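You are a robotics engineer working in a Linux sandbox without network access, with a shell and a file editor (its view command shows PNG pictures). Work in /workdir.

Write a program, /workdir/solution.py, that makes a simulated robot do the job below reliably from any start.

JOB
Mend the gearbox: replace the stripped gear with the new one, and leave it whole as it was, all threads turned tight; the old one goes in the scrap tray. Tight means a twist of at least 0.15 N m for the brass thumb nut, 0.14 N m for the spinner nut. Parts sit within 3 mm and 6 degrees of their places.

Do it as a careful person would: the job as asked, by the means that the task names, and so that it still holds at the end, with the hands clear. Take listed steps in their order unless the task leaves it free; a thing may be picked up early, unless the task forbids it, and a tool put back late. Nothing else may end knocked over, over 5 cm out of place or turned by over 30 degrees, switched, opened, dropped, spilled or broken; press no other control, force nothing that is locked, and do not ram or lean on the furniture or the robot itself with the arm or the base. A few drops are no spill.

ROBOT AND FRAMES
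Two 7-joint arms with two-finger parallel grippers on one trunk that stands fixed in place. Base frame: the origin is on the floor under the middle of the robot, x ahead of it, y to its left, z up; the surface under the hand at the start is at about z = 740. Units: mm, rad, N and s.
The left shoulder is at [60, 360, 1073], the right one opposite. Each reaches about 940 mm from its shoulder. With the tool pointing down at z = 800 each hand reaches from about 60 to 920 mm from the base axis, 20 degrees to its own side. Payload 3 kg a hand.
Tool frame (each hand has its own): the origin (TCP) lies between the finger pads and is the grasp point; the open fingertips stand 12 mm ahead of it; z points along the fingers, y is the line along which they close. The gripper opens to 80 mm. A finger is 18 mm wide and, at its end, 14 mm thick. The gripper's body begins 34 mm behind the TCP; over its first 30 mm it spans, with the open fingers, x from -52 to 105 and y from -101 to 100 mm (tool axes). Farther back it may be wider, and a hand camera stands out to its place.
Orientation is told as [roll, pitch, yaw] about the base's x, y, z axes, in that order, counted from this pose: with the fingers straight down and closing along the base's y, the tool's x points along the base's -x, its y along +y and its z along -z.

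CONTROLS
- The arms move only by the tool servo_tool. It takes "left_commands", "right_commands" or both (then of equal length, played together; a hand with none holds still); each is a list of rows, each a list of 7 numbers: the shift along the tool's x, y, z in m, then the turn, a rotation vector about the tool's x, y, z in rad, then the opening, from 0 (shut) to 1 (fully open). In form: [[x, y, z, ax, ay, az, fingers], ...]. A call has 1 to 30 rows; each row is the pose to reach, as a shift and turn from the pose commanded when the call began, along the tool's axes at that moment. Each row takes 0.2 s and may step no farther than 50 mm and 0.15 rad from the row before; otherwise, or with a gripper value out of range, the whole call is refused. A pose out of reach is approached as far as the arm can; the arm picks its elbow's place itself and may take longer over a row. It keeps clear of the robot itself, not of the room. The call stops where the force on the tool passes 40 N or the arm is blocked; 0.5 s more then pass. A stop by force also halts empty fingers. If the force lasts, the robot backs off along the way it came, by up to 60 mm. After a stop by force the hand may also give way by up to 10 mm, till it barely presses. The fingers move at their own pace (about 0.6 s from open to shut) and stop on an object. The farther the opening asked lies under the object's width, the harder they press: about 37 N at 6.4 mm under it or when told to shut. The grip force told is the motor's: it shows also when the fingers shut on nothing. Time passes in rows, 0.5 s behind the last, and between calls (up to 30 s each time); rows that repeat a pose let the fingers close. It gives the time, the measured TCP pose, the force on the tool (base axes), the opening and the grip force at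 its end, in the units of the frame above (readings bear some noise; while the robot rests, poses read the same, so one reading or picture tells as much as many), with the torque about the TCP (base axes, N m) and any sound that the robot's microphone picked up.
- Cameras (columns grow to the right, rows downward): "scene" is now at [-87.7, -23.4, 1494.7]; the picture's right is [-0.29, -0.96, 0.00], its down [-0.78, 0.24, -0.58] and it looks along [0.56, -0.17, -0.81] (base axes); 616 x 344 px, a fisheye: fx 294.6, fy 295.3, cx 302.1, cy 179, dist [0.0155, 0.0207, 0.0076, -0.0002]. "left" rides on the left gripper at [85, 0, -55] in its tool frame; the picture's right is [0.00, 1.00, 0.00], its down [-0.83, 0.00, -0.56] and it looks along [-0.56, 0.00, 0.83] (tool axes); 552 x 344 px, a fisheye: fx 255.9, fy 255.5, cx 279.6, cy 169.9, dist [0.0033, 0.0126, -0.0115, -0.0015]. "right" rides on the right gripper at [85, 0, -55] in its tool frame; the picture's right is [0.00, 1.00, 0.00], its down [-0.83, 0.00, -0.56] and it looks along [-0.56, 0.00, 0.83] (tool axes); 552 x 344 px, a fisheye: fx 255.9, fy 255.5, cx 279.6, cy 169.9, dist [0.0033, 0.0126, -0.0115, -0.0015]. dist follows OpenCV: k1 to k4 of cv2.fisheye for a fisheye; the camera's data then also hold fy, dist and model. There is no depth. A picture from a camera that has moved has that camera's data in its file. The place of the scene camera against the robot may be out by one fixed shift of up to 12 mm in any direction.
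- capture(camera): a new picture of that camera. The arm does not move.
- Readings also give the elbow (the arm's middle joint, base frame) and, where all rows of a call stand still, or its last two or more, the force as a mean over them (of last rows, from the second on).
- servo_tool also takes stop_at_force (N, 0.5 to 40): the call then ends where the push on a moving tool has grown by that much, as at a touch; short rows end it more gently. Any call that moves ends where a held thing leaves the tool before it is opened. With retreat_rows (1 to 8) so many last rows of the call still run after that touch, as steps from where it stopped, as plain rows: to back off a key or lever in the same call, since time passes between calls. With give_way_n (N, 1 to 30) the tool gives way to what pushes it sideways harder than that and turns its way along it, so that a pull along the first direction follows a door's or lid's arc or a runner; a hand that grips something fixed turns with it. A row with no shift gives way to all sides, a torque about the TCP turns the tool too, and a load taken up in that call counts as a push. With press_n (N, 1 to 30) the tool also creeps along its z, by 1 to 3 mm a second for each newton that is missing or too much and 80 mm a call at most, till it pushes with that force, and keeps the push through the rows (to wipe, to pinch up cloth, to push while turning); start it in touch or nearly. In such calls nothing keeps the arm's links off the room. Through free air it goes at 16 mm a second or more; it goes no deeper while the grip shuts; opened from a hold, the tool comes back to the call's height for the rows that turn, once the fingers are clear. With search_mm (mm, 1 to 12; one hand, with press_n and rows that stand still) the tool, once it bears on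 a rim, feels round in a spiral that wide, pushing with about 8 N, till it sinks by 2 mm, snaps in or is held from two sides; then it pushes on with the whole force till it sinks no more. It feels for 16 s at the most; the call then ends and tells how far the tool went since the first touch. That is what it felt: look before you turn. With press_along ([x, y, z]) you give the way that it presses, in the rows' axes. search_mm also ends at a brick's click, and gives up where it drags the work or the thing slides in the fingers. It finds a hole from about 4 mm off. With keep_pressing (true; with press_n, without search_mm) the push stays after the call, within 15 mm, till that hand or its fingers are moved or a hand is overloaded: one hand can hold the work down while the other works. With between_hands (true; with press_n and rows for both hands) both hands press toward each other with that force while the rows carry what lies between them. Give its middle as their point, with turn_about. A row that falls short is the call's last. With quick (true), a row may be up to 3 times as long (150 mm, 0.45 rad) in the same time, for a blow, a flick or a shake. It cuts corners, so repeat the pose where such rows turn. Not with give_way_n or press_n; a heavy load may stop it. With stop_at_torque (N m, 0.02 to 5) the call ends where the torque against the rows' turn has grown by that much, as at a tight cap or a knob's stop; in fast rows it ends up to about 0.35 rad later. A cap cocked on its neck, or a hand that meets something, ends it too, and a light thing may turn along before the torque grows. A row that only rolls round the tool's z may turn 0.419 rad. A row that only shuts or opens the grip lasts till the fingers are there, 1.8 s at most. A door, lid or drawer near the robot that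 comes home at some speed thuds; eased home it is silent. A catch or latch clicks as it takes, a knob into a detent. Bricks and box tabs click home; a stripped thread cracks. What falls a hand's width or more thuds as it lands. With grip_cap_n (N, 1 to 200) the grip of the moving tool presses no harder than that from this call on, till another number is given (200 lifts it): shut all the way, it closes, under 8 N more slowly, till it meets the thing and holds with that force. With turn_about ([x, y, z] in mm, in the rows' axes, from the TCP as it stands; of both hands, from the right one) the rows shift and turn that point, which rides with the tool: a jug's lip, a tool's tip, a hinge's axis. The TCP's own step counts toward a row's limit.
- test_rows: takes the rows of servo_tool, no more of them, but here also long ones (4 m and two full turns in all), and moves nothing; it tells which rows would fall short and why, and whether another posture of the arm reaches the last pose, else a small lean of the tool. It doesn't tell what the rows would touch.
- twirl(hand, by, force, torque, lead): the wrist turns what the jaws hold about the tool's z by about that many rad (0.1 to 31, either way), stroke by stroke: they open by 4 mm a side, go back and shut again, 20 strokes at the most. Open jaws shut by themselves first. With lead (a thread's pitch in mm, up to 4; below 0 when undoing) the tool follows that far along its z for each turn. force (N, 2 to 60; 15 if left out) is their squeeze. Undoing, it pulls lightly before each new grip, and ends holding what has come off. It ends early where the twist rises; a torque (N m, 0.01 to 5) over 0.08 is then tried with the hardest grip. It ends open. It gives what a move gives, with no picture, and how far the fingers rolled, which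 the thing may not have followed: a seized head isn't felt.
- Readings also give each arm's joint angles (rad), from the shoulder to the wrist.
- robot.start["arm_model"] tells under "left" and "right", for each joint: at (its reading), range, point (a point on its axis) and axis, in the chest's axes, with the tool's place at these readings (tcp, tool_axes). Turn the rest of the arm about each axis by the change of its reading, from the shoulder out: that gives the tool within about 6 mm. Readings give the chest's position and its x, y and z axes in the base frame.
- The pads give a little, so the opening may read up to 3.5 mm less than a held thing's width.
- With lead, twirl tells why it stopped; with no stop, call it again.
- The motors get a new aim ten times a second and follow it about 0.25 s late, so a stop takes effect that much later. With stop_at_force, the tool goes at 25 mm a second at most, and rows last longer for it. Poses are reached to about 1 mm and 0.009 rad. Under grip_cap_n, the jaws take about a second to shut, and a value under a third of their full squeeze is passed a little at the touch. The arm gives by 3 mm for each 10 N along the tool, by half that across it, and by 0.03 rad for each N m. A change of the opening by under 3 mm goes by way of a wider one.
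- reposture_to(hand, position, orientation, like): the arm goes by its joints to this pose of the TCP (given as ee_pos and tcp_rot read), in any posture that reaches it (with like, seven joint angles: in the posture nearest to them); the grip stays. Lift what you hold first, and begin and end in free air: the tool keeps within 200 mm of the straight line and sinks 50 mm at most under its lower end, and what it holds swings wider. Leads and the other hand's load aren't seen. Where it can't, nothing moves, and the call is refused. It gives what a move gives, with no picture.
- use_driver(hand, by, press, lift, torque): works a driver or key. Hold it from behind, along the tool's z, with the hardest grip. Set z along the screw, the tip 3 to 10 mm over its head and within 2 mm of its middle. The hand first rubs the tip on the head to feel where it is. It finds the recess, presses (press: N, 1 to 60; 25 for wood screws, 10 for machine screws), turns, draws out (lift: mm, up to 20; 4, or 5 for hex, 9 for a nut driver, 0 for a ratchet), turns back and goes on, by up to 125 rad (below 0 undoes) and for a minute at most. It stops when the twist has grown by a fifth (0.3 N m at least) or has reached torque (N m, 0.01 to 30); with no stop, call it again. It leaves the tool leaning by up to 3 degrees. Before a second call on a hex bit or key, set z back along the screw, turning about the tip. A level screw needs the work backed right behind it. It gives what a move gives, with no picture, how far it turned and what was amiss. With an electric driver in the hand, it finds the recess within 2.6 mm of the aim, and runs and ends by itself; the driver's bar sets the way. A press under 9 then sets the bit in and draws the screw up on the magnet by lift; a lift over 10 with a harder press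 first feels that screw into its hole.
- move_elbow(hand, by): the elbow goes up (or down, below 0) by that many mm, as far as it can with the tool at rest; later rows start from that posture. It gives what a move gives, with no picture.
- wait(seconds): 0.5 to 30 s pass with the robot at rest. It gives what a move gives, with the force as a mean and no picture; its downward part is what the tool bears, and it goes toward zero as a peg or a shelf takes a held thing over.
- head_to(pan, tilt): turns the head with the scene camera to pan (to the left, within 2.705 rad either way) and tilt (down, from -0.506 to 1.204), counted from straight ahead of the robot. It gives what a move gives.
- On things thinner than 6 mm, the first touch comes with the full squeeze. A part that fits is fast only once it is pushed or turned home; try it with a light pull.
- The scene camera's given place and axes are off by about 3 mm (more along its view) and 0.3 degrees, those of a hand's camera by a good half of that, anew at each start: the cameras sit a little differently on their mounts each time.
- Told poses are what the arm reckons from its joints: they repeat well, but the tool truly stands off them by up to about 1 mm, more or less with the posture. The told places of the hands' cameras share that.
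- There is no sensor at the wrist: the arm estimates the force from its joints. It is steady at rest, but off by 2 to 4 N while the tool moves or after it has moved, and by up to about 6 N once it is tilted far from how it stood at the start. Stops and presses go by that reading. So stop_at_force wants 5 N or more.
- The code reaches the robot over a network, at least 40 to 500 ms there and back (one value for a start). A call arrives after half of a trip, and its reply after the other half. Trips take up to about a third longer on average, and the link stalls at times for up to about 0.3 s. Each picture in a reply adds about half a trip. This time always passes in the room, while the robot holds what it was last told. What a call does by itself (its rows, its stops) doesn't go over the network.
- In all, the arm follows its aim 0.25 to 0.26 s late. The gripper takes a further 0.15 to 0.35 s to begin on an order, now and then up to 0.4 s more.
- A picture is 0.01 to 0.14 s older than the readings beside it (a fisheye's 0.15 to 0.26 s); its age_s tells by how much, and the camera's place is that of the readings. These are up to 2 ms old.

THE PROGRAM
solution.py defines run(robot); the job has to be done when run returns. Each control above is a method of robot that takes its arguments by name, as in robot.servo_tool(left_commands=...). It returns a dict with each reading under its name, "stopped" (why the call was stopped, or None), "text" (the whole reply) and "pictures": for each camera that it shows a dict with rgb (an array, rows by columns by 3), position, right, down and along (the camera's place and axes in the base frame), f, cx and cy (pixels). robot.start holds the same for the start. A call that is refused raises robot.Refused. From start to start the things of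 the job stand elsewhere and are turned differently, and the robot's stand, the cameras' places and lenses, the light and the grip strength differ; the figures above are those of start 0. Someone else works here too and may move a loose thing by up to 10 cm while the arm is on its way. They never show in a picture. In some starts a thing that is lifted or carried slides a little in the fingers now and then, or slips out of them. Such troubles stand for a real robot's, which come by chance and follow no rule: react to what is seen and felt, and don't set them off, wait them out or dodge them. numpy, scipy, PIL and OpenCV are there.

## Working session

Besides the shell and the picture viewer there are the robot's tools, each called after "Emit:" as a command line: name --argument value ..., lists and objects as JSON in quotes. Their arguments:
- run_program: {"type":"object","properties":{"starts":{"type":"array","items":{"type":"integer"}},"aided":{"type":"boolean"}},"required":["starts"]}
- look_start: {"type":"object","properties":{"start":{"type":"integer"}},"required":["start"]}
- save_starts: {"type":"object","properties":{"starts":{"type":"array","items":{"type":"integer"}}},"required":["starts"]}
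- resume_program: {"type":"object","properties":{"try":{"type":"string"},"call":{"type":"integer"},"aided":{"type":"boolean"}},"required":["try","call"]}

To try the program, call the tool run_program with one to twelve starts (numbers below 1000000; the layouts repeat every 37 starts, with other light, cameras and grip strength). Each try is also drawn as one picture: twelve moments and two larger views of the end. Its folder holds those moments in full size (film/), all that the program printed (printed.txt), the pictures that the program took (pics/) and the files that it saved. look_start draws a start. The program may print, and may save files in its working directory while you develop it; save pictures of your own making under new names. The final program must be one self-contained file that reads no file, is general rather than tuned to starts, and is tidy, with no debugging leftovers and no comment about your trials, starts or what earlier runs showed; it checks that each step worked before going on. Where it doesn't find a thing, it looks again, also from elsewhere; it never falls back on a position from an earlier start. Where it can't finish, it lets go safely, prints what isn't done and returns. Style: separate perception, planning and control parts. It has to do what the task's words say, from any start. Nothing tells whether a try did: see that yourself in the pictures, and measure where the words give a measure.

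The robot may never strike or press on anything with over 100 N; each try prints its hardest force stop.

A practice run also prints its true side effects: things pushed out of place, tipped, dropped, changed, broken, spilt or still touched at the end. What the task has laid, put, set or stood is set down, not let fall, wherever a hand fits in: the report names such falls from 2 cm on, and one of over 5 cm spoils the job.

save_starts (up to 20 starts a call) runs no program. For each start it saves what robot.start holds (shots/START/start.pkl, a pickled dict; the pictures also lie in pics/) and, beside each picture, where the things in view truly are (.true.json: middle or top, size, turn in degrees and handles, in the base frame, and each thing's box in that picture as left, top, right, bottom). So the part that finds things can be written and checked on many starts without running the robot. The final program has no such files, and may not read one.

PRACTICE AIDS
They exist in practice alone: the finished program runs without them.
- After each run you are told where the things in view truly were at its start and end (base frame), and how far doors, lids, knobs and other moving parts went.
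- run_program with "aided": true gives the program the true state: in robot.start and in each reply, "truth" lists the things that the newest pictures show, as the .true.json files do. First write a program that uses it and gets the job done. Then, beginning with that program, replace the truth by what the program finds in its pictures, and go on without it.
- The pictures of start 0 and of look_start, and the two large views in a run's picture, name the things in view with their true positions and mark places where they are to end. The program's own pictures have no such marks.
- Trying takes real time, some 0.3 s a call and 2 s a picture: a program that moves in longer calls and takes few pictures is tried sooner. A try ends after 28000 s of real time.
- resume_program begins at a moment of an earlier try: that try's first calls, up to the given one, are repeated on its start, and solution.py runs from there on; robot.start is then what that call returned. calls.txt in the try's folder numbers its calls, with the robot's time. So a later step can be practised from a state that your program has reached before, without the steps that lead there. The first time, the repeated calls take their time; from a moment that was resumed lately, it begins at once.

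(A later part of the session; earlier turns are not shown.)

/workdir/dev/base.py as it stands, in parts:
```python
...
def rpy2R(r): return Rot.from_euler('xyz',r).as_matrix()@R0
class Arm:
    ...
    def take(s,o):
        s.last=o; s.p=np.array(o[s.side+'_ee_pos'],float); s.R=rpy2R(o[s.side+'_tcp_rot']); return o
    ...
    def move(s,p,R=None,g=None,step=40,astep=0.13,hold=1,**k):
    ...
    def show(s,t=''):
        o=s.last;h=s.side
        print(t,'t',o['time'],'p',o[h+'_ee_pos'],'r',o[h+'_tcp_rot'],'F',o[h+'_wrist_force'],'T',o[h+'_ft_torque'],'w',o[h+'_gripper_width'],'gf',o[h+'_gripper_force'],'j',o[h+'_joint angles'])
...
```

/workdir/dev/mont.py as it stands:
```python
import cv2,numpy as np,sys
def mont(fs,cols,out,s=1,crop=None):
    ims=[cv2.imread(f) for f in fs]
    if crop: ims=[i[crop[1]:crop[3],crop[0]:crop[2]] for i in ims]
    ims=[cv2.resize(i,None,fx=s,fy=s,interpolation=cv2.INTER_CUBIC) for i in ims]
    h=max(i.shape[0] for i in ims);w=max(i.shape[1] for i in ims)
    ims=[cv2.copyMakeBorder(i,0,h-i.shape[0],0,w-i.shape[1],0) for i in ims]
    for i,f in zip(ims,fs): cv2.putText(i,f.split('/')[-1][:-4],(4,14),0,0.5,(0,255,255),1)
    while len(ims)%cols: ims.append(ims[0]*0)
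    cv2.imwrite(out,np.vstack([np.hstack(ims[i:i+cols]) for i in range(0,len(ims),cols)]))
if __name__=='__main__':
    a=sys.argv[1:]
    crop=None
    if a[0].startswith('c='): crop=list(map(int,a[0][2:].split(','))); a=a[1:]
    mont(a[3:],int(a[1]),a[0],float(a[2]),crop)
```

```bash
cd /workdir; cat $(ls -d runs/* | tail -1)/printed.txt
```

```text
g1 t 4.0 p [600.2, 250.1, 771.2] r [0.0, 0.0, -0.002] F [0.9, 2.6, -0.3] T [-0.25, 0.14, 0.13] w 79.9 gf 0.0 j [0.127, 0.555, 0.065, 2.183, -0.084, 0.407, 0.258]
STOP stopped in row 8 (left hand): the force on the tool changed by as much as was asked; the commanded pose now lies on the row's line, as far along as the tool got
touch t 6.3 p [600.0, 250.0, 761.0] r [0.002, 0.0, 0.0] F [0.0, 3.3, 0.7] T [-0.34, 0.06, 0.2] w 79.9 gf 0.1 j [0.133, 0.579, 0.059, 2.175, -0.089, 0.389, 0.264]
g0.4 t 7.9 p [600.0, 249.9, 769.8] r [0.0, -0.002, 0.0] F [0.1, 3.3, -0.2] T [-0.32, 0.12, 0.11] w 31.6 gf 0.1 j [0.129, 0.559, 0.063, 2.183, -0.086, 0.401, 0.26]
STOP stopped in row 8 (left hand): the force on the tool changed by as much as was asked; the commanded pose now lies on the row's line, as far along as the tool got
touch t 10.2 p [600.8, 249.9, 761.0] r [0.002, -0.002, 0.0] F [-0.1, 1.1, 0.1] T [-0.16, 0.05, 0.16] w 31.6 gf 0.0 j [0.134, 0.581, 0.058, 2.173, -0.089, 0.389, 0.264]
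g0.25 t 11.8 p [599.1, 250.2, 769.4] r [0.0, -0.002, 0.0] F [-0.1, 1.5, 0.6] T [-0.34, -0.06, 0.31] w 19.7 gf 0.1 j [0.131, 0.557, 0.061, 2.187, -0.086, 0.4, 0.262]
STOP stopped in row 12 (left hand): the force on the tool changed by as much as was asked; the commanded pose now lies on the row's line, as far along as the tool got
touch t 15.0 p [599.5, 250.1, 752.0] r [0.0, 0.0, 0.0] F [-0.5, 1.3, -0.2] T [-0.19, -0.13, 0.1] w 19.7 gf 0.1 j [0.136, 0.602, 0.056, 2.169, -0.089, 0.372, 0.264]
g0 t 16.6 p [600.6, 250.3, 770.1] r [-0.009, 0.002, 0.0] F [-1.2, 3.0, 0.2] T [-0.3, -0.12, 0.22] w 0.0 gf 29.2 j [0.119, 0.559, 0.072, 2.18, -0.075, 0.405, 0.248]
STOP stopped in row 12 (left hand): the force on the tool changed by as much as was asked; the commanded pose now lies on the row's line, as far along as the tool got
touch t 19.7 p [599.7, 250.3, 751.8] r [0.0, 0.0, 0.0] F [-1.5, 0.9, 0.3] T [-0.04, -0.17, 0.19] w 0.0 gf 28.5 j [0.134, 0.602, 0.056, 2.169, -0.087, 0.374, 0.262]
above t 23.5 p [749.6, 98.6, 949.8] r [0.002, 0.0, -0.002] F [0.1, 2.1, -1.1] T [-0.32, 0.01, 0.17] w 47.9 gf 0.0 j [0.276, 0.721, 0.12, 1.323, -0.091, 1.105, 0.405]
at t 24.8 p [750.4, 101.3, 880.4] r [0.0, 0.0, -0.002] F [0.7, 1.8, 0.3] T [-0.25, 0.09, 0.18] w 47.9 gf 0.0 j [0.276, 0.806, 0.112, 1.36, -0.098, 0.981, 0.407]
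time: 67.7
left_ee_pos: [749.5, 99.6, 881.6]
left_tcp_rot: [0.002, 0.0, -0.295]
left_wrist_force: [-1.2, 1.9, 0.8]
left_mean force: [-1.36, 1.62, 0.65]
left_ft_torque: [-0.22, -0.1, 0.15]
left_gripper_width: 41.1
left_gripper_force: 0.0
left_joint angles: [0.267, 0.805, 0.127, 1.36, -0.113, 0.984, 0.124]
left_elbow: [332.0, 275.0, 1233.0]
right_ee_pos: [597.3, -166.6, 1160.3]
right_tcp_rot: [0.0, 0.0, 0.0]
right_wrist_force: [2.0, 0.7, 1.9]
right_mean force: [1.86, 0.65, 1.89]
right_ft_torque: [-0.09, 0.12, -0.01]
right_gripper_width: 79.9
right_gripper_force: 0.1
right_joint angles: [0.267, 0.026, 0.08, 1.806, -0.002, 1.309, 0.347]
right_elbow: [146.1, -329.8, 1387.0]
chest position: [-0.1, 0.0, 1073.0]
chest axes: [[1.0, 0.0, 0.0], [0.0, 1.0, 0.0], [0.0, 0.0, 1.0]]
head pan, tilt: [-0.298, 0.949]
fingers rolled: -6.004
strokes: 5
tw t 67.7 p [749.5, 99.6, 881.6] r [0.002, 0.0, -0.295] F [-1.2, 1.9, 0.8] T [-0.22, -0.1, 0.15] w 41.1 gf 0.0 j [0.267, 0.805, 0.127, 1.36, -0.113, 0.984, 0.124]
    slow flyer propeller [750.0, 100.0, 859.0] -90.0 0
    spinner nut [750.0, 100.0, 881.0] -108.0 0
    stripped gear [750.0, 100.0, 831.0] -90.0 0
```

```bash
cd /workdir; cat >> dev/base.py <<'E'
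def truth(o,names):
    for t in o.get('truth',[]):
        if any(n in t['name'] for n in names) and 'centre' in t: print('   ',t['name'],t['centre'],t['yaw'],t['tilt'])
def extra(o):
    print('   EXTRA',{k:v for k,v in o.items() if not k.startswith(('left_','right_','chest','head','text','truth','pictures'))})
E
cat > dev/e3.py <<'E'
def run(robot):
    L=Arm(robot,'left')
    def snap(t,n=()):
        o=robot.capture(camera='left'); L.show(t); truth(o,n); return o
    for i in range(4):
        o=L.take(robot.twirl(hand='left',by=-31.0,force=20,lead=-1.0)); extra(o); snap('tw',['spinner','propeller','stripped'])
        if o['left_gripper_force']>3: break
    print(o['text'])
E
cat dev/base.py dev/e3.py > solution.py; tail -3 runs/005_start0/calls.txt
```

```text
18 24.9 s capture
19 67.7 s twirl
20 67.8 s capture
```

Emit:
resume_program --try "runs/005_start0" --call 20 --aided true

```text
start 0: the program ran to its end; ended at 232 s after 6 calls; force stops 0; side effects: dv spinner is still touched; picture: runs/006_start0/film.png
truly, at the start (base frame, mm): new gear middle [609.0, 88.0, 763.0], turned 159.0 degrees; gear guard middle [750.0, 100.0, 826.0], turned -90.0 degrees; slow flyer propeller middle [750.0, 100.0, 859.0], turned -90.0 degrees; brass thumb nut middle [750.0, 156.0, 837.0], turned -90.0 degrees; brass thumb nut middle [750.0, 44.0, 837.0], turned -90.0 degrees; spinner nut middle [750.0, 100.0, 880.0], turned -90.0 degrees; stripped gear middle [750.0, 100.0, 831.0], turned -90.0 degrees; scrap tray top [703.0, -136.0, 744.0], turned 118.0 degrees; drive parts board middle [730.0, 365.0, 752.0], turned -90.0 degrees; scrap tray middle [703.0, -136.0, 754.0], turned 118.0 degrees
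truly, at the end (base frame, mm): new gear middle [609.0, 88.0, 763.0], turned 159.0 degrees; gear guard middle [750.0, 100.0, 826.0], turned -90.0 degrees; slow flyer propeller middle [750.0, 100.0, 859.0], turned -90.0 degrees; brass thumb nut middle [750.0, 156.0, 837.0], turned -90.0 degrees; brass thumb nut middle [750.0, 44.0, 837.0], turned -90.0 degrees; spinner nut middle [750.0, 100.0, 891.0], turned -11.0 degrees; stripped gear middle [750.0, 100.0, 831.0], turned -90.0 degrees; scrap tray top [703.0, -136.0, 744.0], turned 118.0 degrees; leaflet middle [941.0, -28.0, 873.0], turned -92.0 degrees; scrap tray middle [703.0, -136.0, 754.0], turned 118.0 degrees; drive parts board middle [731.0, 365.0, 752.0], turned -90.0 degrees
   EXTRA {'stopped': None, 'time': 135.5, 'fingers rolled': -14.486, 'strokes': 6}
tw t 135.5 p [749.9, 99.0, 883.7] r [0.016, 0.009, 1.635] F [0.8, 1.2, 1.1] T [-0.24, -0.01, 0.13] w 41.5 gf 0.0 j [0.525, 0.822, -0.23, 1.337, 0.215, 1.018, 1.887]
    slow flyer propeller [750.0, 100.0, 859.0] -90.0 0
    spinner nut [750.0, 100.0, 884.0] 3.0 0
    stripped gear [750.0, 100.0, 831.0] -90.0 0
   EXTRA {'stopped': None, 'time': 199.2, 'fingers rolled': -12.566, 'strokes': 5}
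tw t 199.2 p [749.9, 99.5, 885.4] r [0.009, 0.011, 1.639] F [-1.1, 3.9, -1.3] T [-0.38, -0.08, 0.08] w 41.1 gf 0.1 j [0.531, 0.815, -0.237, 1.347, 0.22, 1.009, 1.887]
    slow flyer propeller [750.0, 100.0, 859.0] -90.0 0
    spinner nut [750.0, 100.0, 886.0] -3.0 0
    stripped gear [750.0, 100.0, 831.0] -90.0 0
   EXTRA {'stopped': 'it has come off its thread and is still held', 'time': 231.9, 'fingers rolled': -6.283, 'strokes': 3}
tw t 231.9 p [750.0, 100.1, 891.1] r [0.01, 0.012, 1.637] F [0.6, 1.9, -0.9] T [-0.09, 0.07, 0.09] w 25.8 gf 18.3 j [0.531, 0.805, -0.239, 1.349, 0.22, 1.016, 1.883]
    slow flyer propeller [750.0, 100.0, 859.0] -90.0 0
    spinner nut [750.0, 100.0, 891.0] -11.0 1
    stripped gear [750.0, 100.0, 831.0] -90.0 0
time: 231.9
left_ee_pos: [750.0, 100.1, 891.1]
left_tcp_rot: [0.01, 0.012, 1.637]
left_wrist_force: [0.6, 1.9, -0.9]
left_ft_torque: [-0.09, 0.07, 0.09]
left_gripper_width: 25.8
left_gripper_force: 18.3
left_joint angles: [0.531, 0.805, -0.239, 1.349, 0.22, 1.016, 1.883]
left_elbow: [314.1, 232.7, 1233.7]
right_ee_pos: [597.3, -166.6, 1160.3]
right_tcp_rot: [0.0, 0.0, 0.0]
right_wrist_force: [2.2, -0.5, 0.8]
right_ft_torque: [0.11, 0.07, -0.06]
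right_gripper_width: 79.9
right_gripper_force: 0.2
right_joint angles: [0.265, 0.026, 0.08, 1.806, -0.002, 1.309, 0.347]
right_elbow: [145.9, -329.9, 1387.1]
chest position: [-0.1, 0.0, 1073.0]
chest axes: [[1.0, 0.0, 0.0], [0.0, 1.0, 0.0], [0.0, 0.0, 1.0]]
head pan, tilt: [-0.298, 0.949]
fingers rolled: -6.283
strokes: 3
stopped: it has come off its thread and is still held
```

```bash
cd /workdir; ls runs
```

```text
004_start0
005_start0
006_start0
```

```bash
cd /workdir; tail -8 runs/006_start0/calls.txt; cat > dev/e4.py <<'E'
def run(robot):
    L=Arm(robot,'left'); L.g=0
    def snap(t,n=()):
        o=robot.capture(camera='left'); L.show(t); truth(o,n); return o
    D=rpy2R([0,0,0]); Y=rpy2R([0,0,np.pi/2]); X=rpy2R([0,0,-np.pi/2])
    L.move([750,100,930],Y); L.move([750,100,930],D); snap('lifted',['spinner'])
    L.move([660,330,930],D); L.move([660,330,780],D)
    L.move([660,330,750],D,step=2,stop_at_force=6); snap('set',['spinner'])
    L.move(L.p,D,g=0.6,hold=4); L.move([660,330,930],D)
    L.move([700,100,930],D); L.move([720,100,890],D); snap('shaft')
    L.move([750,100,920],D)
    L.move([750,100,920],X); L.move([750,100,866],X,step=15); snap('atprop')
    L.move([750,100,866],X,g=0,hold=6,grip_cap_n=200); snap('grip')
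    L.move([750,100,920],X,step=8); snap('up',['prop','stripped'])
    L.move([825,365,920],X); L.move([825,365,800],X); snap('over peg',['prop'])
E
cat dev/base.py dev/e4.py > solution.py
```

```text
19 67.7 s twirl
20 67.8 s capture
21 135.5 s twirl
22 135.6 s capture
23 199.2 s twirl
24 199.3 s capture
25 231.9 s twirl
26 232.0 s capture
```

Emit:
resume_program --try "runs/006_start0" --call 26 --aided true

```text
start 0: the program ran to its end; ended at 265 s after 23 calls; force stops 0; side effects: dv propeller is still touched; picture: runs/007_start0/film.png
truly, at the start (base frame, mm): new gear middle [609.0, 88.0, 763.0], turned 159.0 degrees; gear guard middle [750.0, 100.0, 826.0], turned -90.0 degrees; slow flyer propeller middle [750.0, 100.0, 859.0], turned -90.0 degrees; brass thumb nut middle [750.0, 156.0, 837.0], turned -90.0 degrees; brass thumb nut middle [750.0, 44.0, 837.0], turned -90.0 degrees; spinner nut middle [750.0, 100.0, 880.0], turned -90.0 degrees; stripped gear middle [750.0, 100.0, 831.0], turned -90.0 degrees; scrap tray top [703.0, -136.0, 744.0], turned 118.0 degrees; drive parts board middle [730.0, 365.0, 752.0], turned -90.0 degrees; scrap tray middle [703.0, -136.0, 754.0], turned 118.0 degrees
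truly, at the end (base frame, mm): new gear middle [609.0, 88.0, 763.0], turned 159.0 degrees; gear guard middle [750.0, 100.0, 826.0], turned -90.0 degrees; slow flyer propeller middle [824.0, 364.0, 792.0], turned -90.0 degrees; brass thumb nut middle [750.0, 156.0, 837.0], turned -90.0 degrees; brass thumb nut middle [750.0, 44.0, 837.0], turned -90.0 degrees; spinner nut middle [661.0, 330.0, 765.0], turned -104.0 degrees; stripped gear middle [750.0, 100.0, 831.0], turned -90.0 degrees; scrap tray top [703.0, -136.0, 744.0], turned 118.0 degrees; drive parts board middle [731.0, 365.0, 752.0], turned -90.0 degrees; leaflet middle [941.0, -28.0, 873.0], turned -92.0 degrees; scrap tray middle [703.0, -136.0, 754.0], turned 118.0 degrees
lifted t 236.4 p [750.5, 100.1, 930.7] r [0.003, -0.004, 0.007] F [0.2, 0.7, 1.0] T [-0.25, -0.02, 0.1] w 25.5 gf 36.1 j [0.342, 0.738, 0.024, 1.339, -0.024, 1.063, 0.38]
    spinner nut [750.0, 101.0, 931.0] -104.0 1
STOP stopped in row 10 (left hand): the force on the tool changed by as much as was asked; the commanded pose now lies on the row's line, as far along as the tool got
set t 243.1 p [660.5, 329.6, 764.8] r [0.002, -0.002, -0.004] F [0.4, 2.6, 0.6] T [-0.2, 0.05, 0.11] w 25.5 gf 36.4 j [0.079, 0.663, -0.026, 1.988, 0.03, 0.489, 0.028]
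    spinner nut [661.0, 330.0, 765.0] -105.0 1
shaft t 250.0 p [720.5, 100.2, 889.8] r [-0.006, 0.002, 0.0] F [-1.0, 1.7, 1.6] T [-0.18, -0.09, 0.23] w 48.6 gf 0.0 j [0.333, 0.695, 0.049, 1.524, -0.033, 0.922, 0.391]
atprop t 256.4 p [749.7, 100.0, 865.5] r [-0.002, -0.003, -1.571] F [0.9, 3.1, -0.6] T [-0.41, 0.15, 0.06] w 48.6 gf 0.1 j [0.141, 0.85, 0.297, 1.356, -0.265, 0.974, -1.079]
grip t 258.6 p [749.7, 99.9, 866.7] r [0.0, -0.003, -1.571] F [0.5, 1.8, -0.9] T [-0.12, 0.04, 0.1] w 17.0 gf 37.1 j [0.141, 0.848, 0.297, 1.356, -0.264, 0.976, -1.079]
up t 260.9 p [750.3, 100.0, 919.5] r [0.002, 0.004, -1.571] F [0.0, 3.0, -0.4] T [-0.25, -0.07, 0.1] w 17.0 gf 37.1 j [0.138, 0.777, 0.309, 1.34, -0.251, 1.063, -1.084]
    slow flyer propeller [751.0, 100.0, 912.0] -90.0 1
    stripped gear [750.0, 100.0, 831.0] -90.0 0
over peg t 264.9 p [824.5, 364.3, 799.9] r [-0.002, 0.0, -1.569] F [-0.4, 1.6, 0.3] T [-0.15, -0.01, 0.25] w 17.0 gf 37.3 j [-0.15, 1.061, 0.225, 1.133, -0.237, 0.974, -1.471]
    slow flyer propeller [824.0, 364.0, 792.0] -90.0 0
```

```bash
cd /workdir; r=$(ls -d runs/* | tail -1); ls $r/pics; python3 dev/mont.py v/a.png 2 1.7 $(ls $r/pics/*left.png | tail -7)
```

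```text
037_left.json
037_left.png
040_left.json
040_left.png
044_left.json
044_left.png
050_left.json
050_left.png
054_left.json
054_left.png
057_left.json
057_left.png
059_left.json
059_left.png
062_left.json
062_left.png
```

View /workdir/v/a.png

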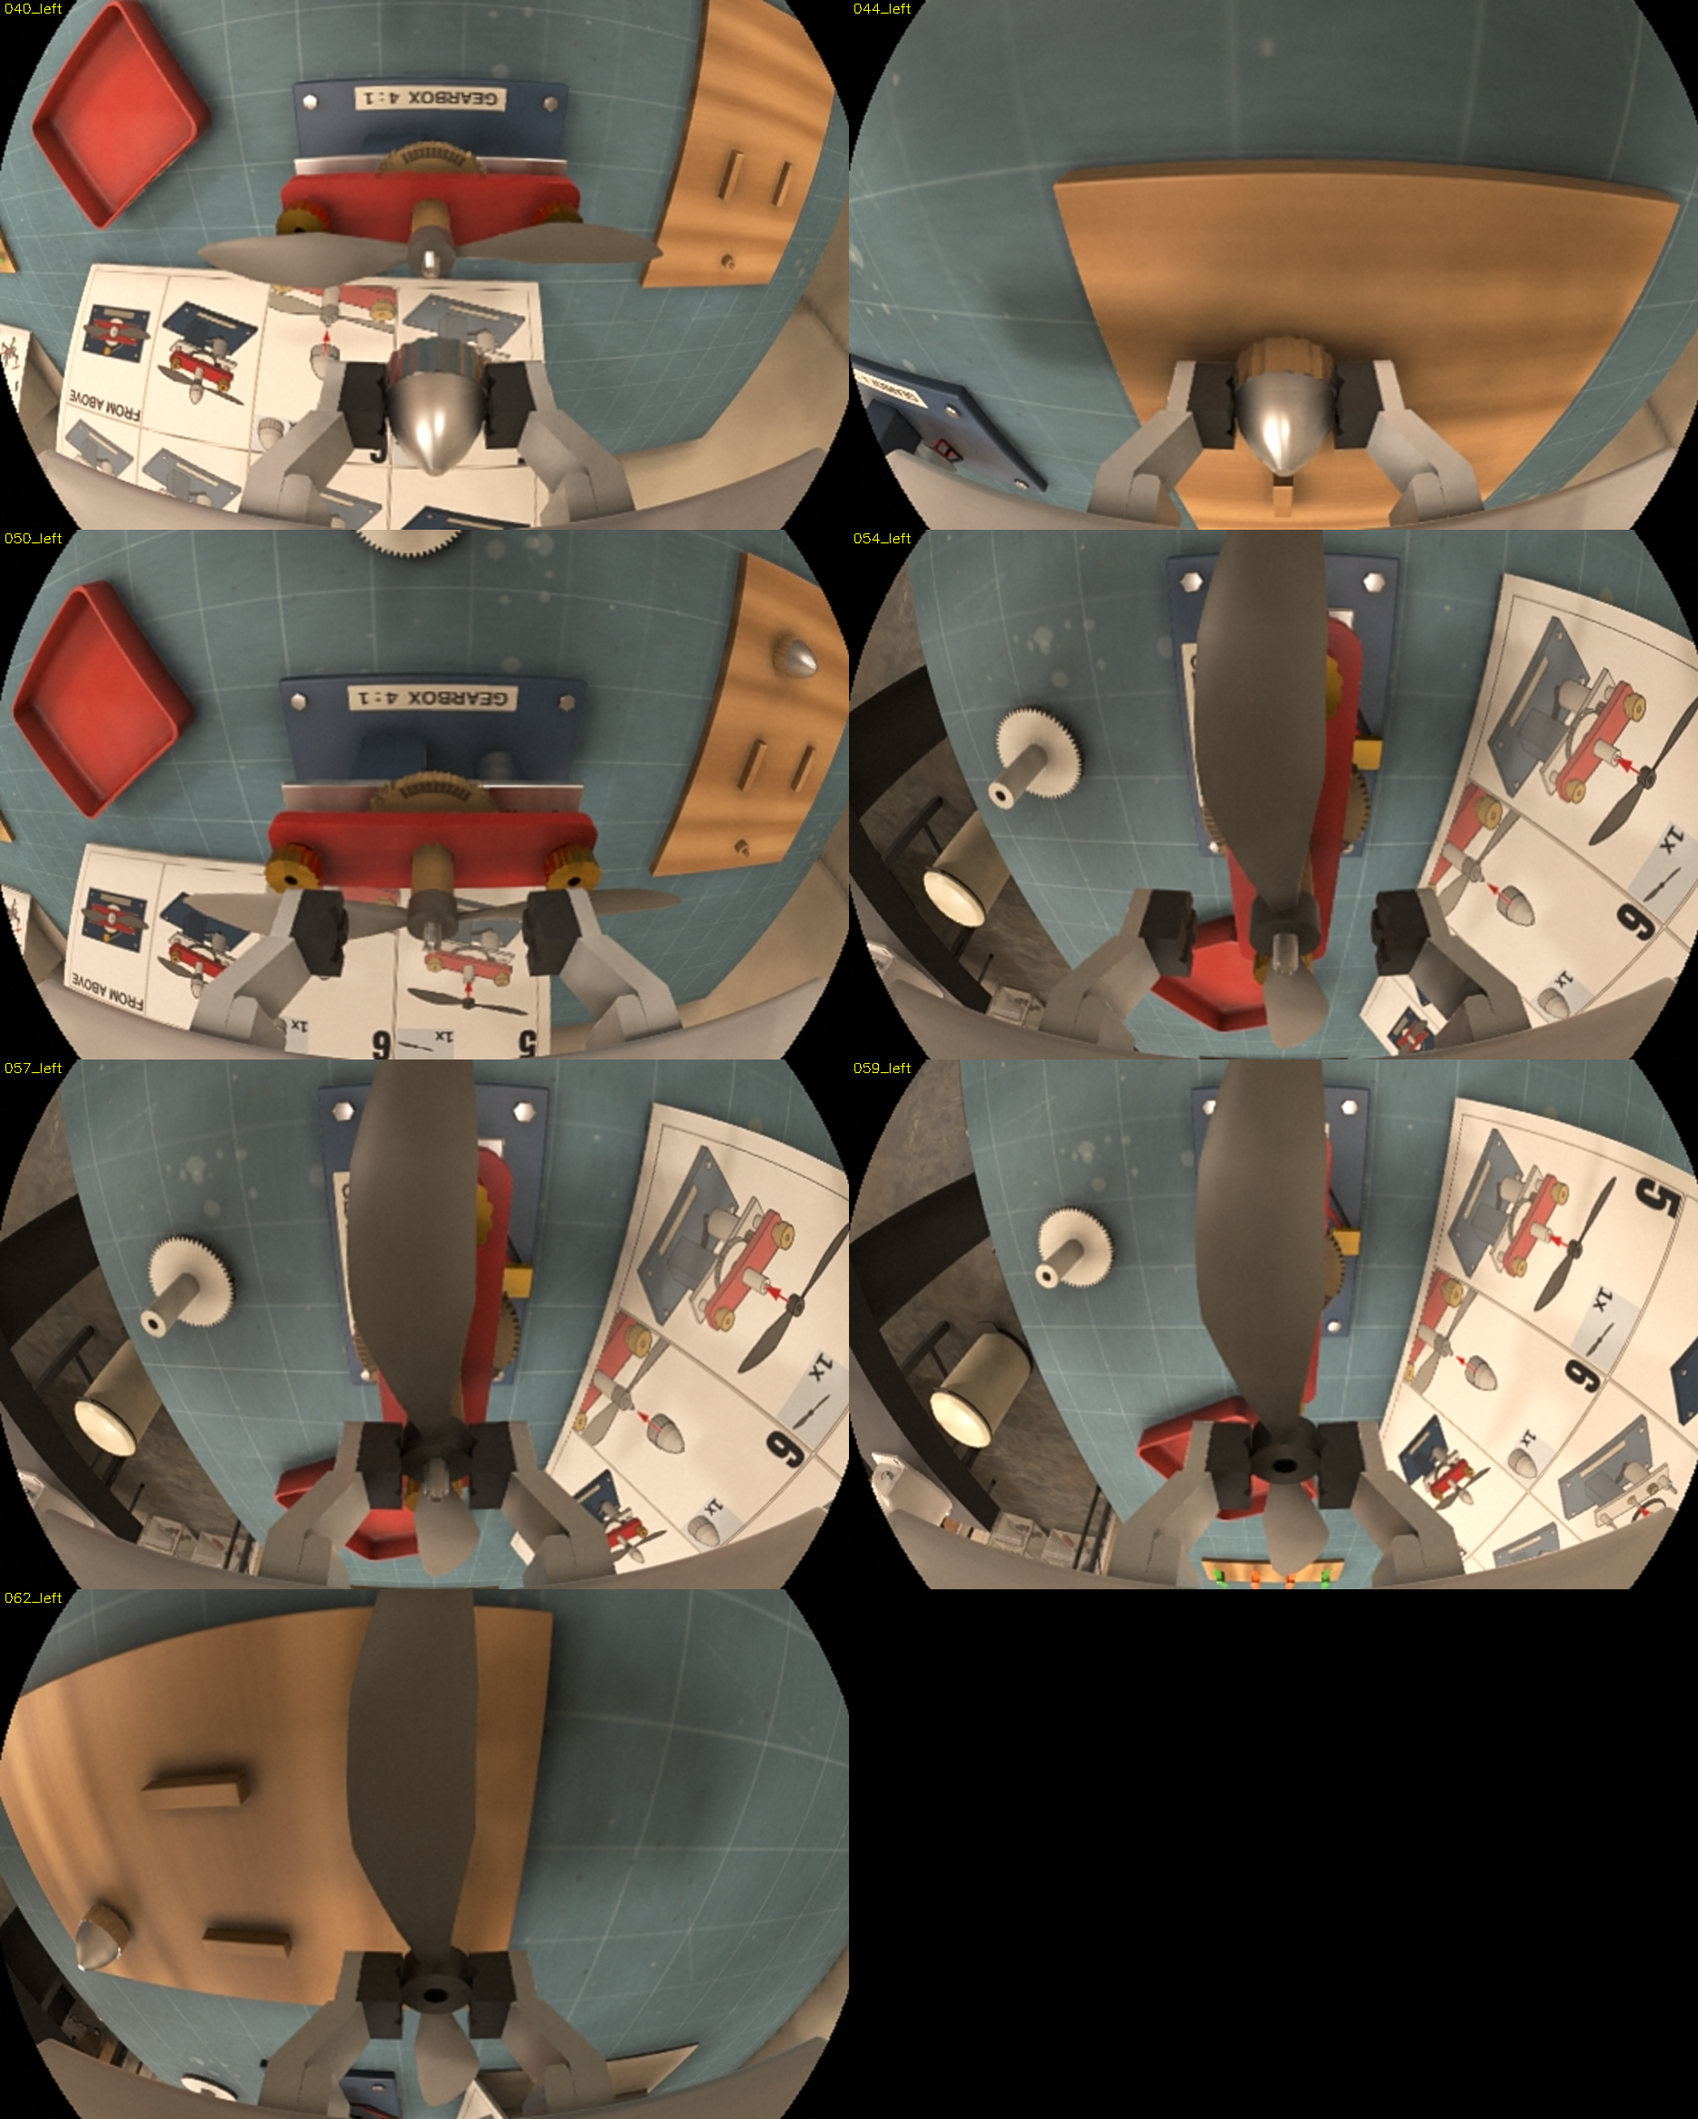

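```bash
cd /workdir; cat > dev/cam.py <<'E'
import numpy as np, cv2, json
class Cam:
    def __init__(s,d):
        s.p=np.array(d['position'],float); s.R=np.array([d['right'],d['down'],d['along']],float)
        s.f=np.array([d['f'],d['fy']]); s.c=np.array([d['cx'],d['cy']]); s.k=np.array(d['dist']); s.rgb=d.get('rgb')
    def proj(s,P):
        q=(np.asarray(P,float)-s.p)@s.R.T; r=np.hypot(q[...,0],q[...,1]); t=np.arctan2(r,q[...,2]); t2=t*t
        td=t*(1+t2*(s.k[0]+t2*(s.k[1]+t2*(s.k[2]+t2*s.k[3]))))
        return q[...,:2]*(td/np.maximum(r,1e-9))[...,None]*s.f+s.c
    def ray(s,uv):
        m=(np.asarray(uv,float)-s.c)/s.f; td=np.linalg.norm(m,axis=-1); t=td.copy()
        for _ in range(8):
            t2=t*t; t=td/(1+t2*(s.k[0]+t2*(s.k[1]+t2*(s.k[2]+t2*s.k[3]))))
        d=np.concatenate([m*(np.sin(t)/np.maximum(td,1e-9))[...,None],np.cos(t)[...,None]],-1)
        return d@s.R
    def onz(s,uv,z):
        d=s.ray(uv); return s.p+d*((z-s.p[2])/d[...,2])[...,None]
def load(f):
    f=f.replace('.png','')
    d=json.load(open(f+'.json')); d['rgb']=cv2.imread(f+'.png')[...,::-1].copy(); return Cam(d)
def plane(c,o,u,v,nu,nv,res):
    a,b=np.meshgrid(np.arange(nu)*res,np.arange(nv)*res)
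    P=np.array(o,float)+a[...,None]*np.array(u,float)+b[...,None]*np.array(v,float)
    m=c.proj(P).astype(np.float32)
    return cv2.remap(c.rgb,m[...,0],m[...,1],cv2.INTER_CUBIC)
def grid(c,o,u,v,W,H,res,step=10):
    im=np.ascontiguousarray(plane(c,o,u,v,int(W/res),int(H/res),res)[...,::-1]); ov=im.copy()
    for a in np.arange(0,W,step):
        cv2.line(ov,(int(a/res),0),(int(a/res),9999),(255,255,0),1); cv2.putText(im,'%g'%(np.abs(u)@(np.array(o)+a*np.array(u))),(int(a/res)+2,12),0,0.4,(0,255,0),1)
    for a in np.arange(0,H,step):
        cv2.line(ov,(0,int(a/res)),(9999,int(a/res)),(255,255,0),1); cv2.putText(im,'%g'%(np.abs(v)@(np.array(o)+a*np.array(v))),(0,int(a/res)-2),0,0.4,(0,255,0),1)
    return cv2.addWeighted(im,0.75,ov,0.25,0)
E
cat > /tmp/c.py <<'E'
import sys; sys.path.insert(0,'dev')
from cam import *
a=grid(load('runs/004_start0/pics/012_left'),[750,180,900],[0,-1,0],[0,0,-1],160,110,0.1)
c=load('runs/004_start0/pics/023_left')
b=grid(c,[830,415,790],[0,-1,0],[0,0,-1],80,50,0.1)
d=grid(load('runs/007_start0/pics/050_left'),[750,140,890],[0,-1,0],[0,0,-1],80,50,0.1)
cv2.imwrite('v/a.png',np.vstack([a,np.hstack([b,d])]))
E
python3 /tmp/c.py
```

```text
(no output)
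```

View /workdir/v/a.png

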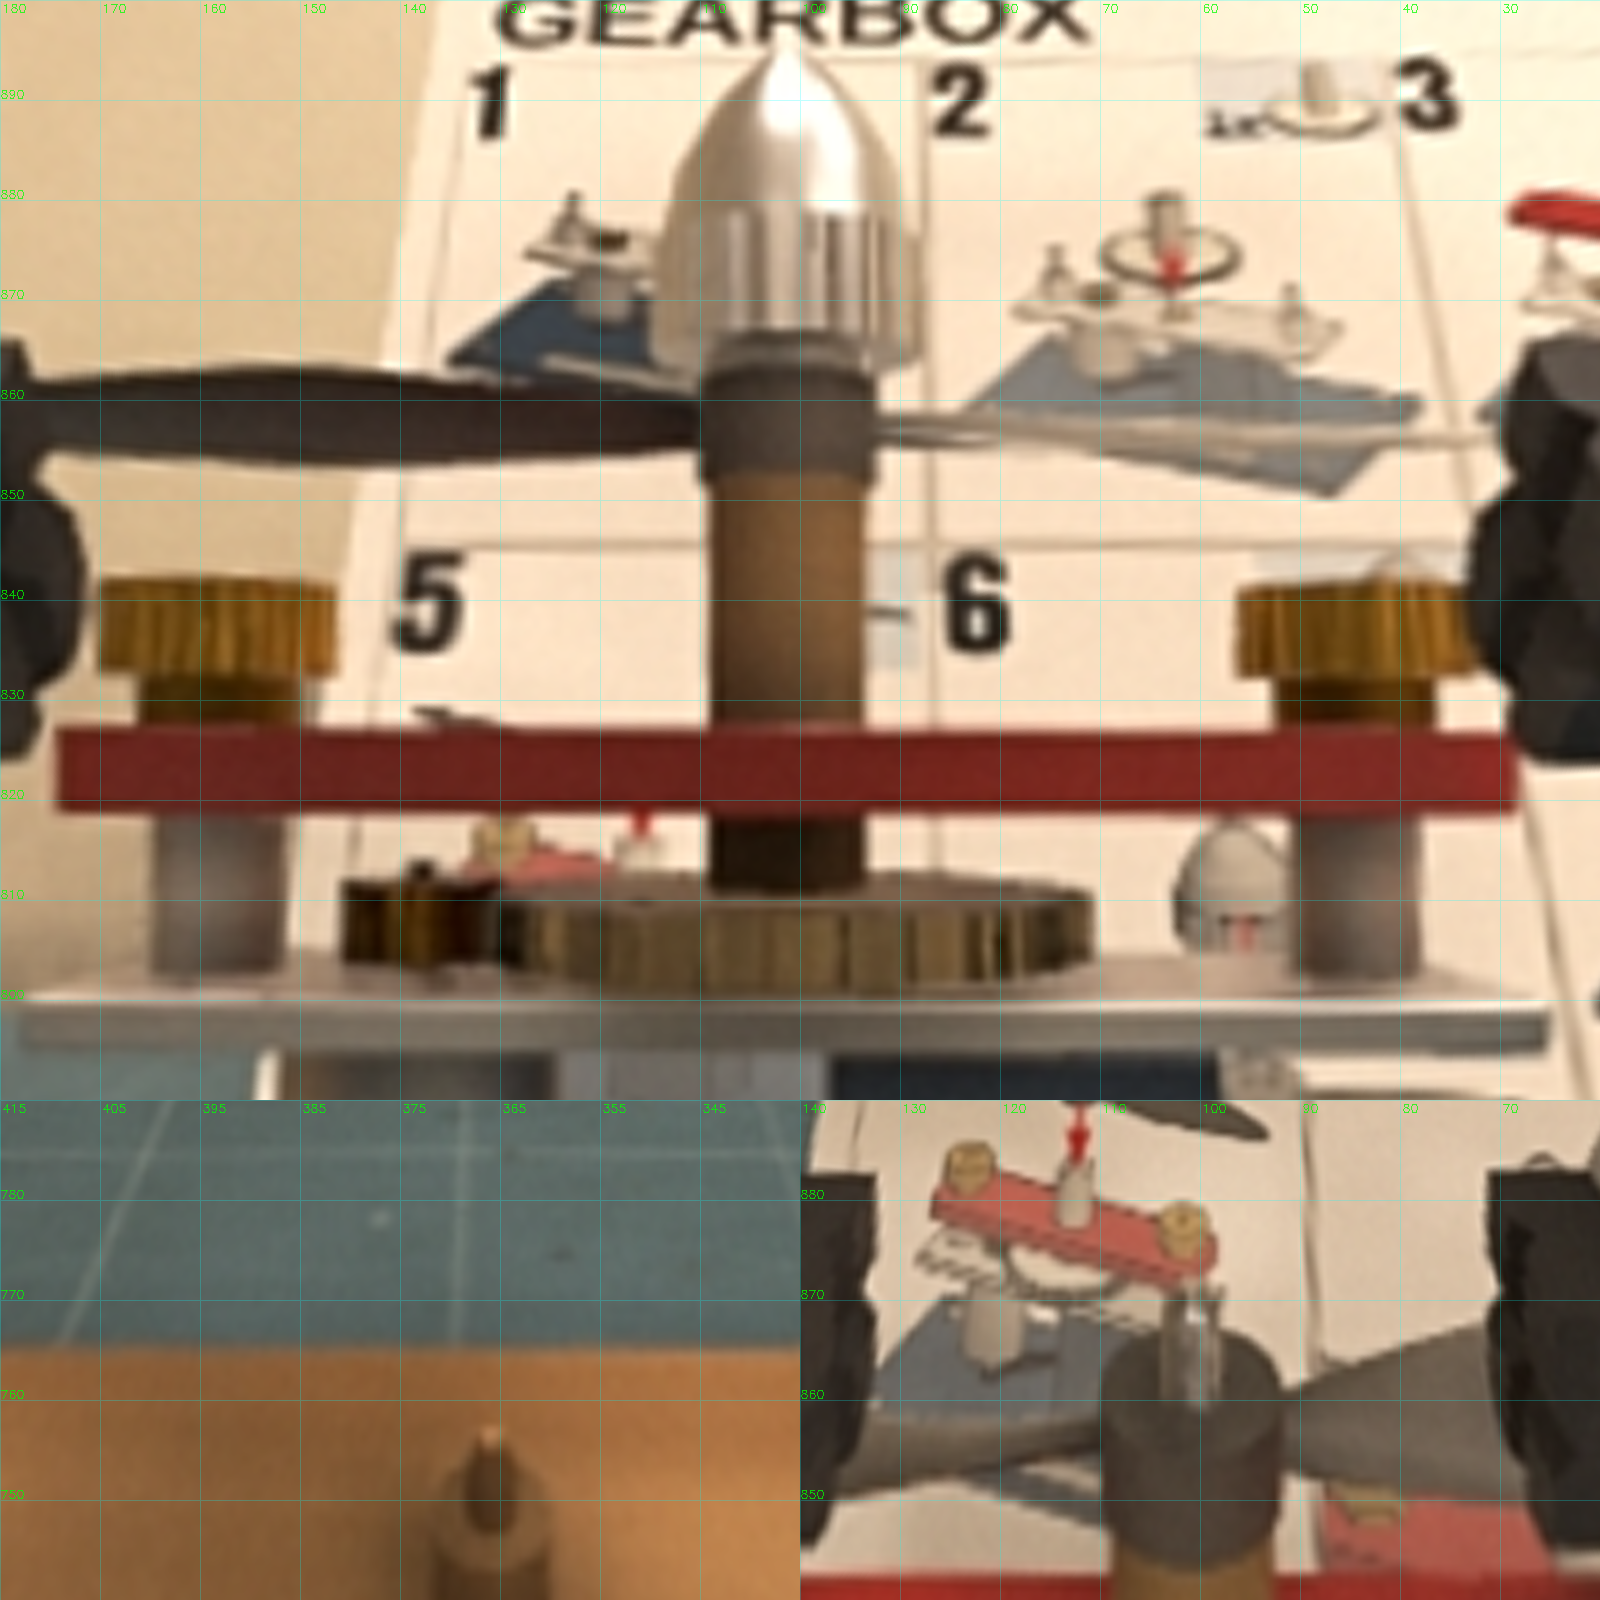

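```bash
cd /workdir; cat > dev/base.py <<'E'
import numpy as np, cv2, pickle
from scipy.spatial.transform import Rotation as Rot
np.set_printoptions(precision=2,suppress=True,linewidth=200)
R0=np.diag([-1.,1,-1])
def rpy2R(r): return Rot.from_euler('xyz',r).as_matrix()@R0
def Y(a): return rpy2R([0,0,a])
class Arm:
    def __init__(s,robot,side):
        s.r=robot; s.side=side; s.take(robot.start); s.sync(); s.g=0 if s.gf>3 else min(1,s.w/80)
    def take(s,o):
        h=s.side; s.last=o; s.p=np.array(o[h+'_ee_pos'],float); s.R=rpy2R(o[h+'_tcp_rot'])
        s.F=np.array(o[h+'_wrist_force']); s.T=np.array(o[h+'_ft_torque']); s.w=o[h+'_gripper_width']; s.gf=o[h+'_gripper_force']; return o
    def sync(s): s.cp=s.p.copy(); s.cR=s.R.copy()
    def path(s,P,**k):
        rows=[]; prev=np.zeros(3)
        for p,R,g in P:
            a=Rot.from_matrix(s.cR.T@R).as_rotvec(); n=np.linalg.norm(a)
            if n>1e-6:
                c=[a*(1+2*np.pi*j/n) for j in (-1,0,1)]; a=min(c,key=lambda v:np.linalg.norm(v-prev))
            prev=a; rows.append([*(s.cR.T@(np.array(p,float)-s.cp)/1000),*a,g])
        o=s.r.servo_tool(**{s.side+'_commands':[list(map(float,r)) for r in rows]},**k); s.g=rows[-1][6]; s.take(o)
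        if o['stopped'] or 'press_n' in k:
            print('STOP',o['stopped'])
            pts=[(s.cp,s.cR)]+[(np.array(p,float),R) for p,R,g in P]; best=None
            for (p0,Ra),(p1,Rb) in zip(pts,pts[1:]):
                a=Rot.from_matrix(Ra.T@Rb).as_rotvec()
                for t in np.linspace(0,1,21):
                    p=p0+(p1-p0)*t; R=Ra@Rot.from_rotvec(a*t).as_matrix(); e=np.linalg.norm(p-s.p)+50*Rot.from_matrix(R.T@s.R).magnitude()
                    if best is None or e<best[0]: best=(e,p,R)
            s.cp,s.cR=best[1:]
            if 'press_n' in k: s.cp[2]=s.p[2]
        else: s.cp=np.array(P[-1][0],float); s.cR=P[-1][1]
        return o
    def move(s,p,R=None,g=None,step=40,astep=0.13,hold=0,**k):
        R=s.cR if R is None else R; g=s.g if g is None else g
        while True:
            d=np.array(p,float)-s.cp; a=Rot.from_matrix(s.cR.T@R).as_rotvec()
            n=max(1,int(np.ceil(max(np.linalg.norm(d)/step,np.linalg.norm(a)/astep))))
            m=min(n,30-hold)
            P=[(s.cp+d*i/n,s.cR@Rot.from_rotvec(a*i/n).as_matrix(),g) for i in range(1,m+1)]
            o=s.path(P+[P[-1]]*hold,**k)
            if m==n or o['stopped']: return o
    def yaw(s):
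        M=s.cR@R0; return np.arctan2(M[1,0],M[0,0])
    def roll(s,by,dz=0,astep=0.4,pre=[],post=[],**k):
        n=int(np.ceil(abs(by)/astep))
        P=[(s.cp,s.cR,g) for g in pre]; g=pre[-1] if pre else s.g
        P+=[(s.cp+[0,0,dz*i/n],s.cR@Rot.from_rotvec([0,0,-by*i/n]).as_matrix(),g) for i in range(1,n+1)]
        P+=[(P[-1][0],P[-1][1],g) for g in post]
        return s.path(P,**k)
    def show(s,t=''):
        o=s.last;h=s.side
        print(t,'t',o['time'],'p',s.p,'e',s.p-s.cp,'r',o[h+'_tcp_rot'],'F',s.F,'Tz',s.T[2],'w',s.w,'gf',s.gf,'j',np.array(o[h+'_joint angles'])[[0,2,6]])
def truth(o,names):
    for t in o.get('truth',[]):
        if any(n in t['name'] for n in names) and 'centre' in t: print('   ',t['name'],t['centre'],t['yaw'],t['tilt'])
def extra(o):
    print('   EXTRA',{k:v for k,v in o.items() if not k.startswith(('left_','right_','chest','head','text','truth','pictures'))})
E
cat > dev/e5.py <<'E'
def run(robot):
    L=Arm(robot,'left')
    def snap(t,n=()):
        o=robot.capture(camera='left'); L.show(t); truth(o,n); return o
    T={t['name']:t for t in robot.start['truth'] if 'centre' in t}
    c=np.array(T['spinner nut']['centre']); 
    L.move([c[0],c[1],950],Y(0),g=0.55); L.show('a')
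    L.move(L.cp,hold=3); L.show('held')
    for d in ([.5,0,0],[.5,0,0],[-.5,0,0],[-.5,0,0],[0,.5,0],[0,-.5,0]):
        L.move(L.cp+d); L.show('nudge')
    L.move([c[0]+1.5,c[1]+2,878]); L.show('at off')
    L.move(L.cp,g=0); L.show('grip off')
    L.move(L.cp,g=0.5); L.show('open')
    L.move([c[0],c[1],878]); L.show('at')
    L.roll(-3.2); L.show('back'); extra(L.last)
    for i in range(9):
        L.move(L.cp,g=0); L.show('grip')
        L.roll(4.8,dz=4.8/2/np.pi); L.show('turned'); truth(L.last,['spinner'])
        if i>=6:
            z=L.cp.copy(); L.move(z+[0,0,3]); L.show('pull'); 
            if L.p[2]-z[2]>2.2: break
            L.move(z)
        L.roll(-4.8,pre=[0.45]); L.show('back')
    snap('end',['spinner'])
E
cat dev/base.py dev/e5.py > solution.py
```

```text
(no output)
```

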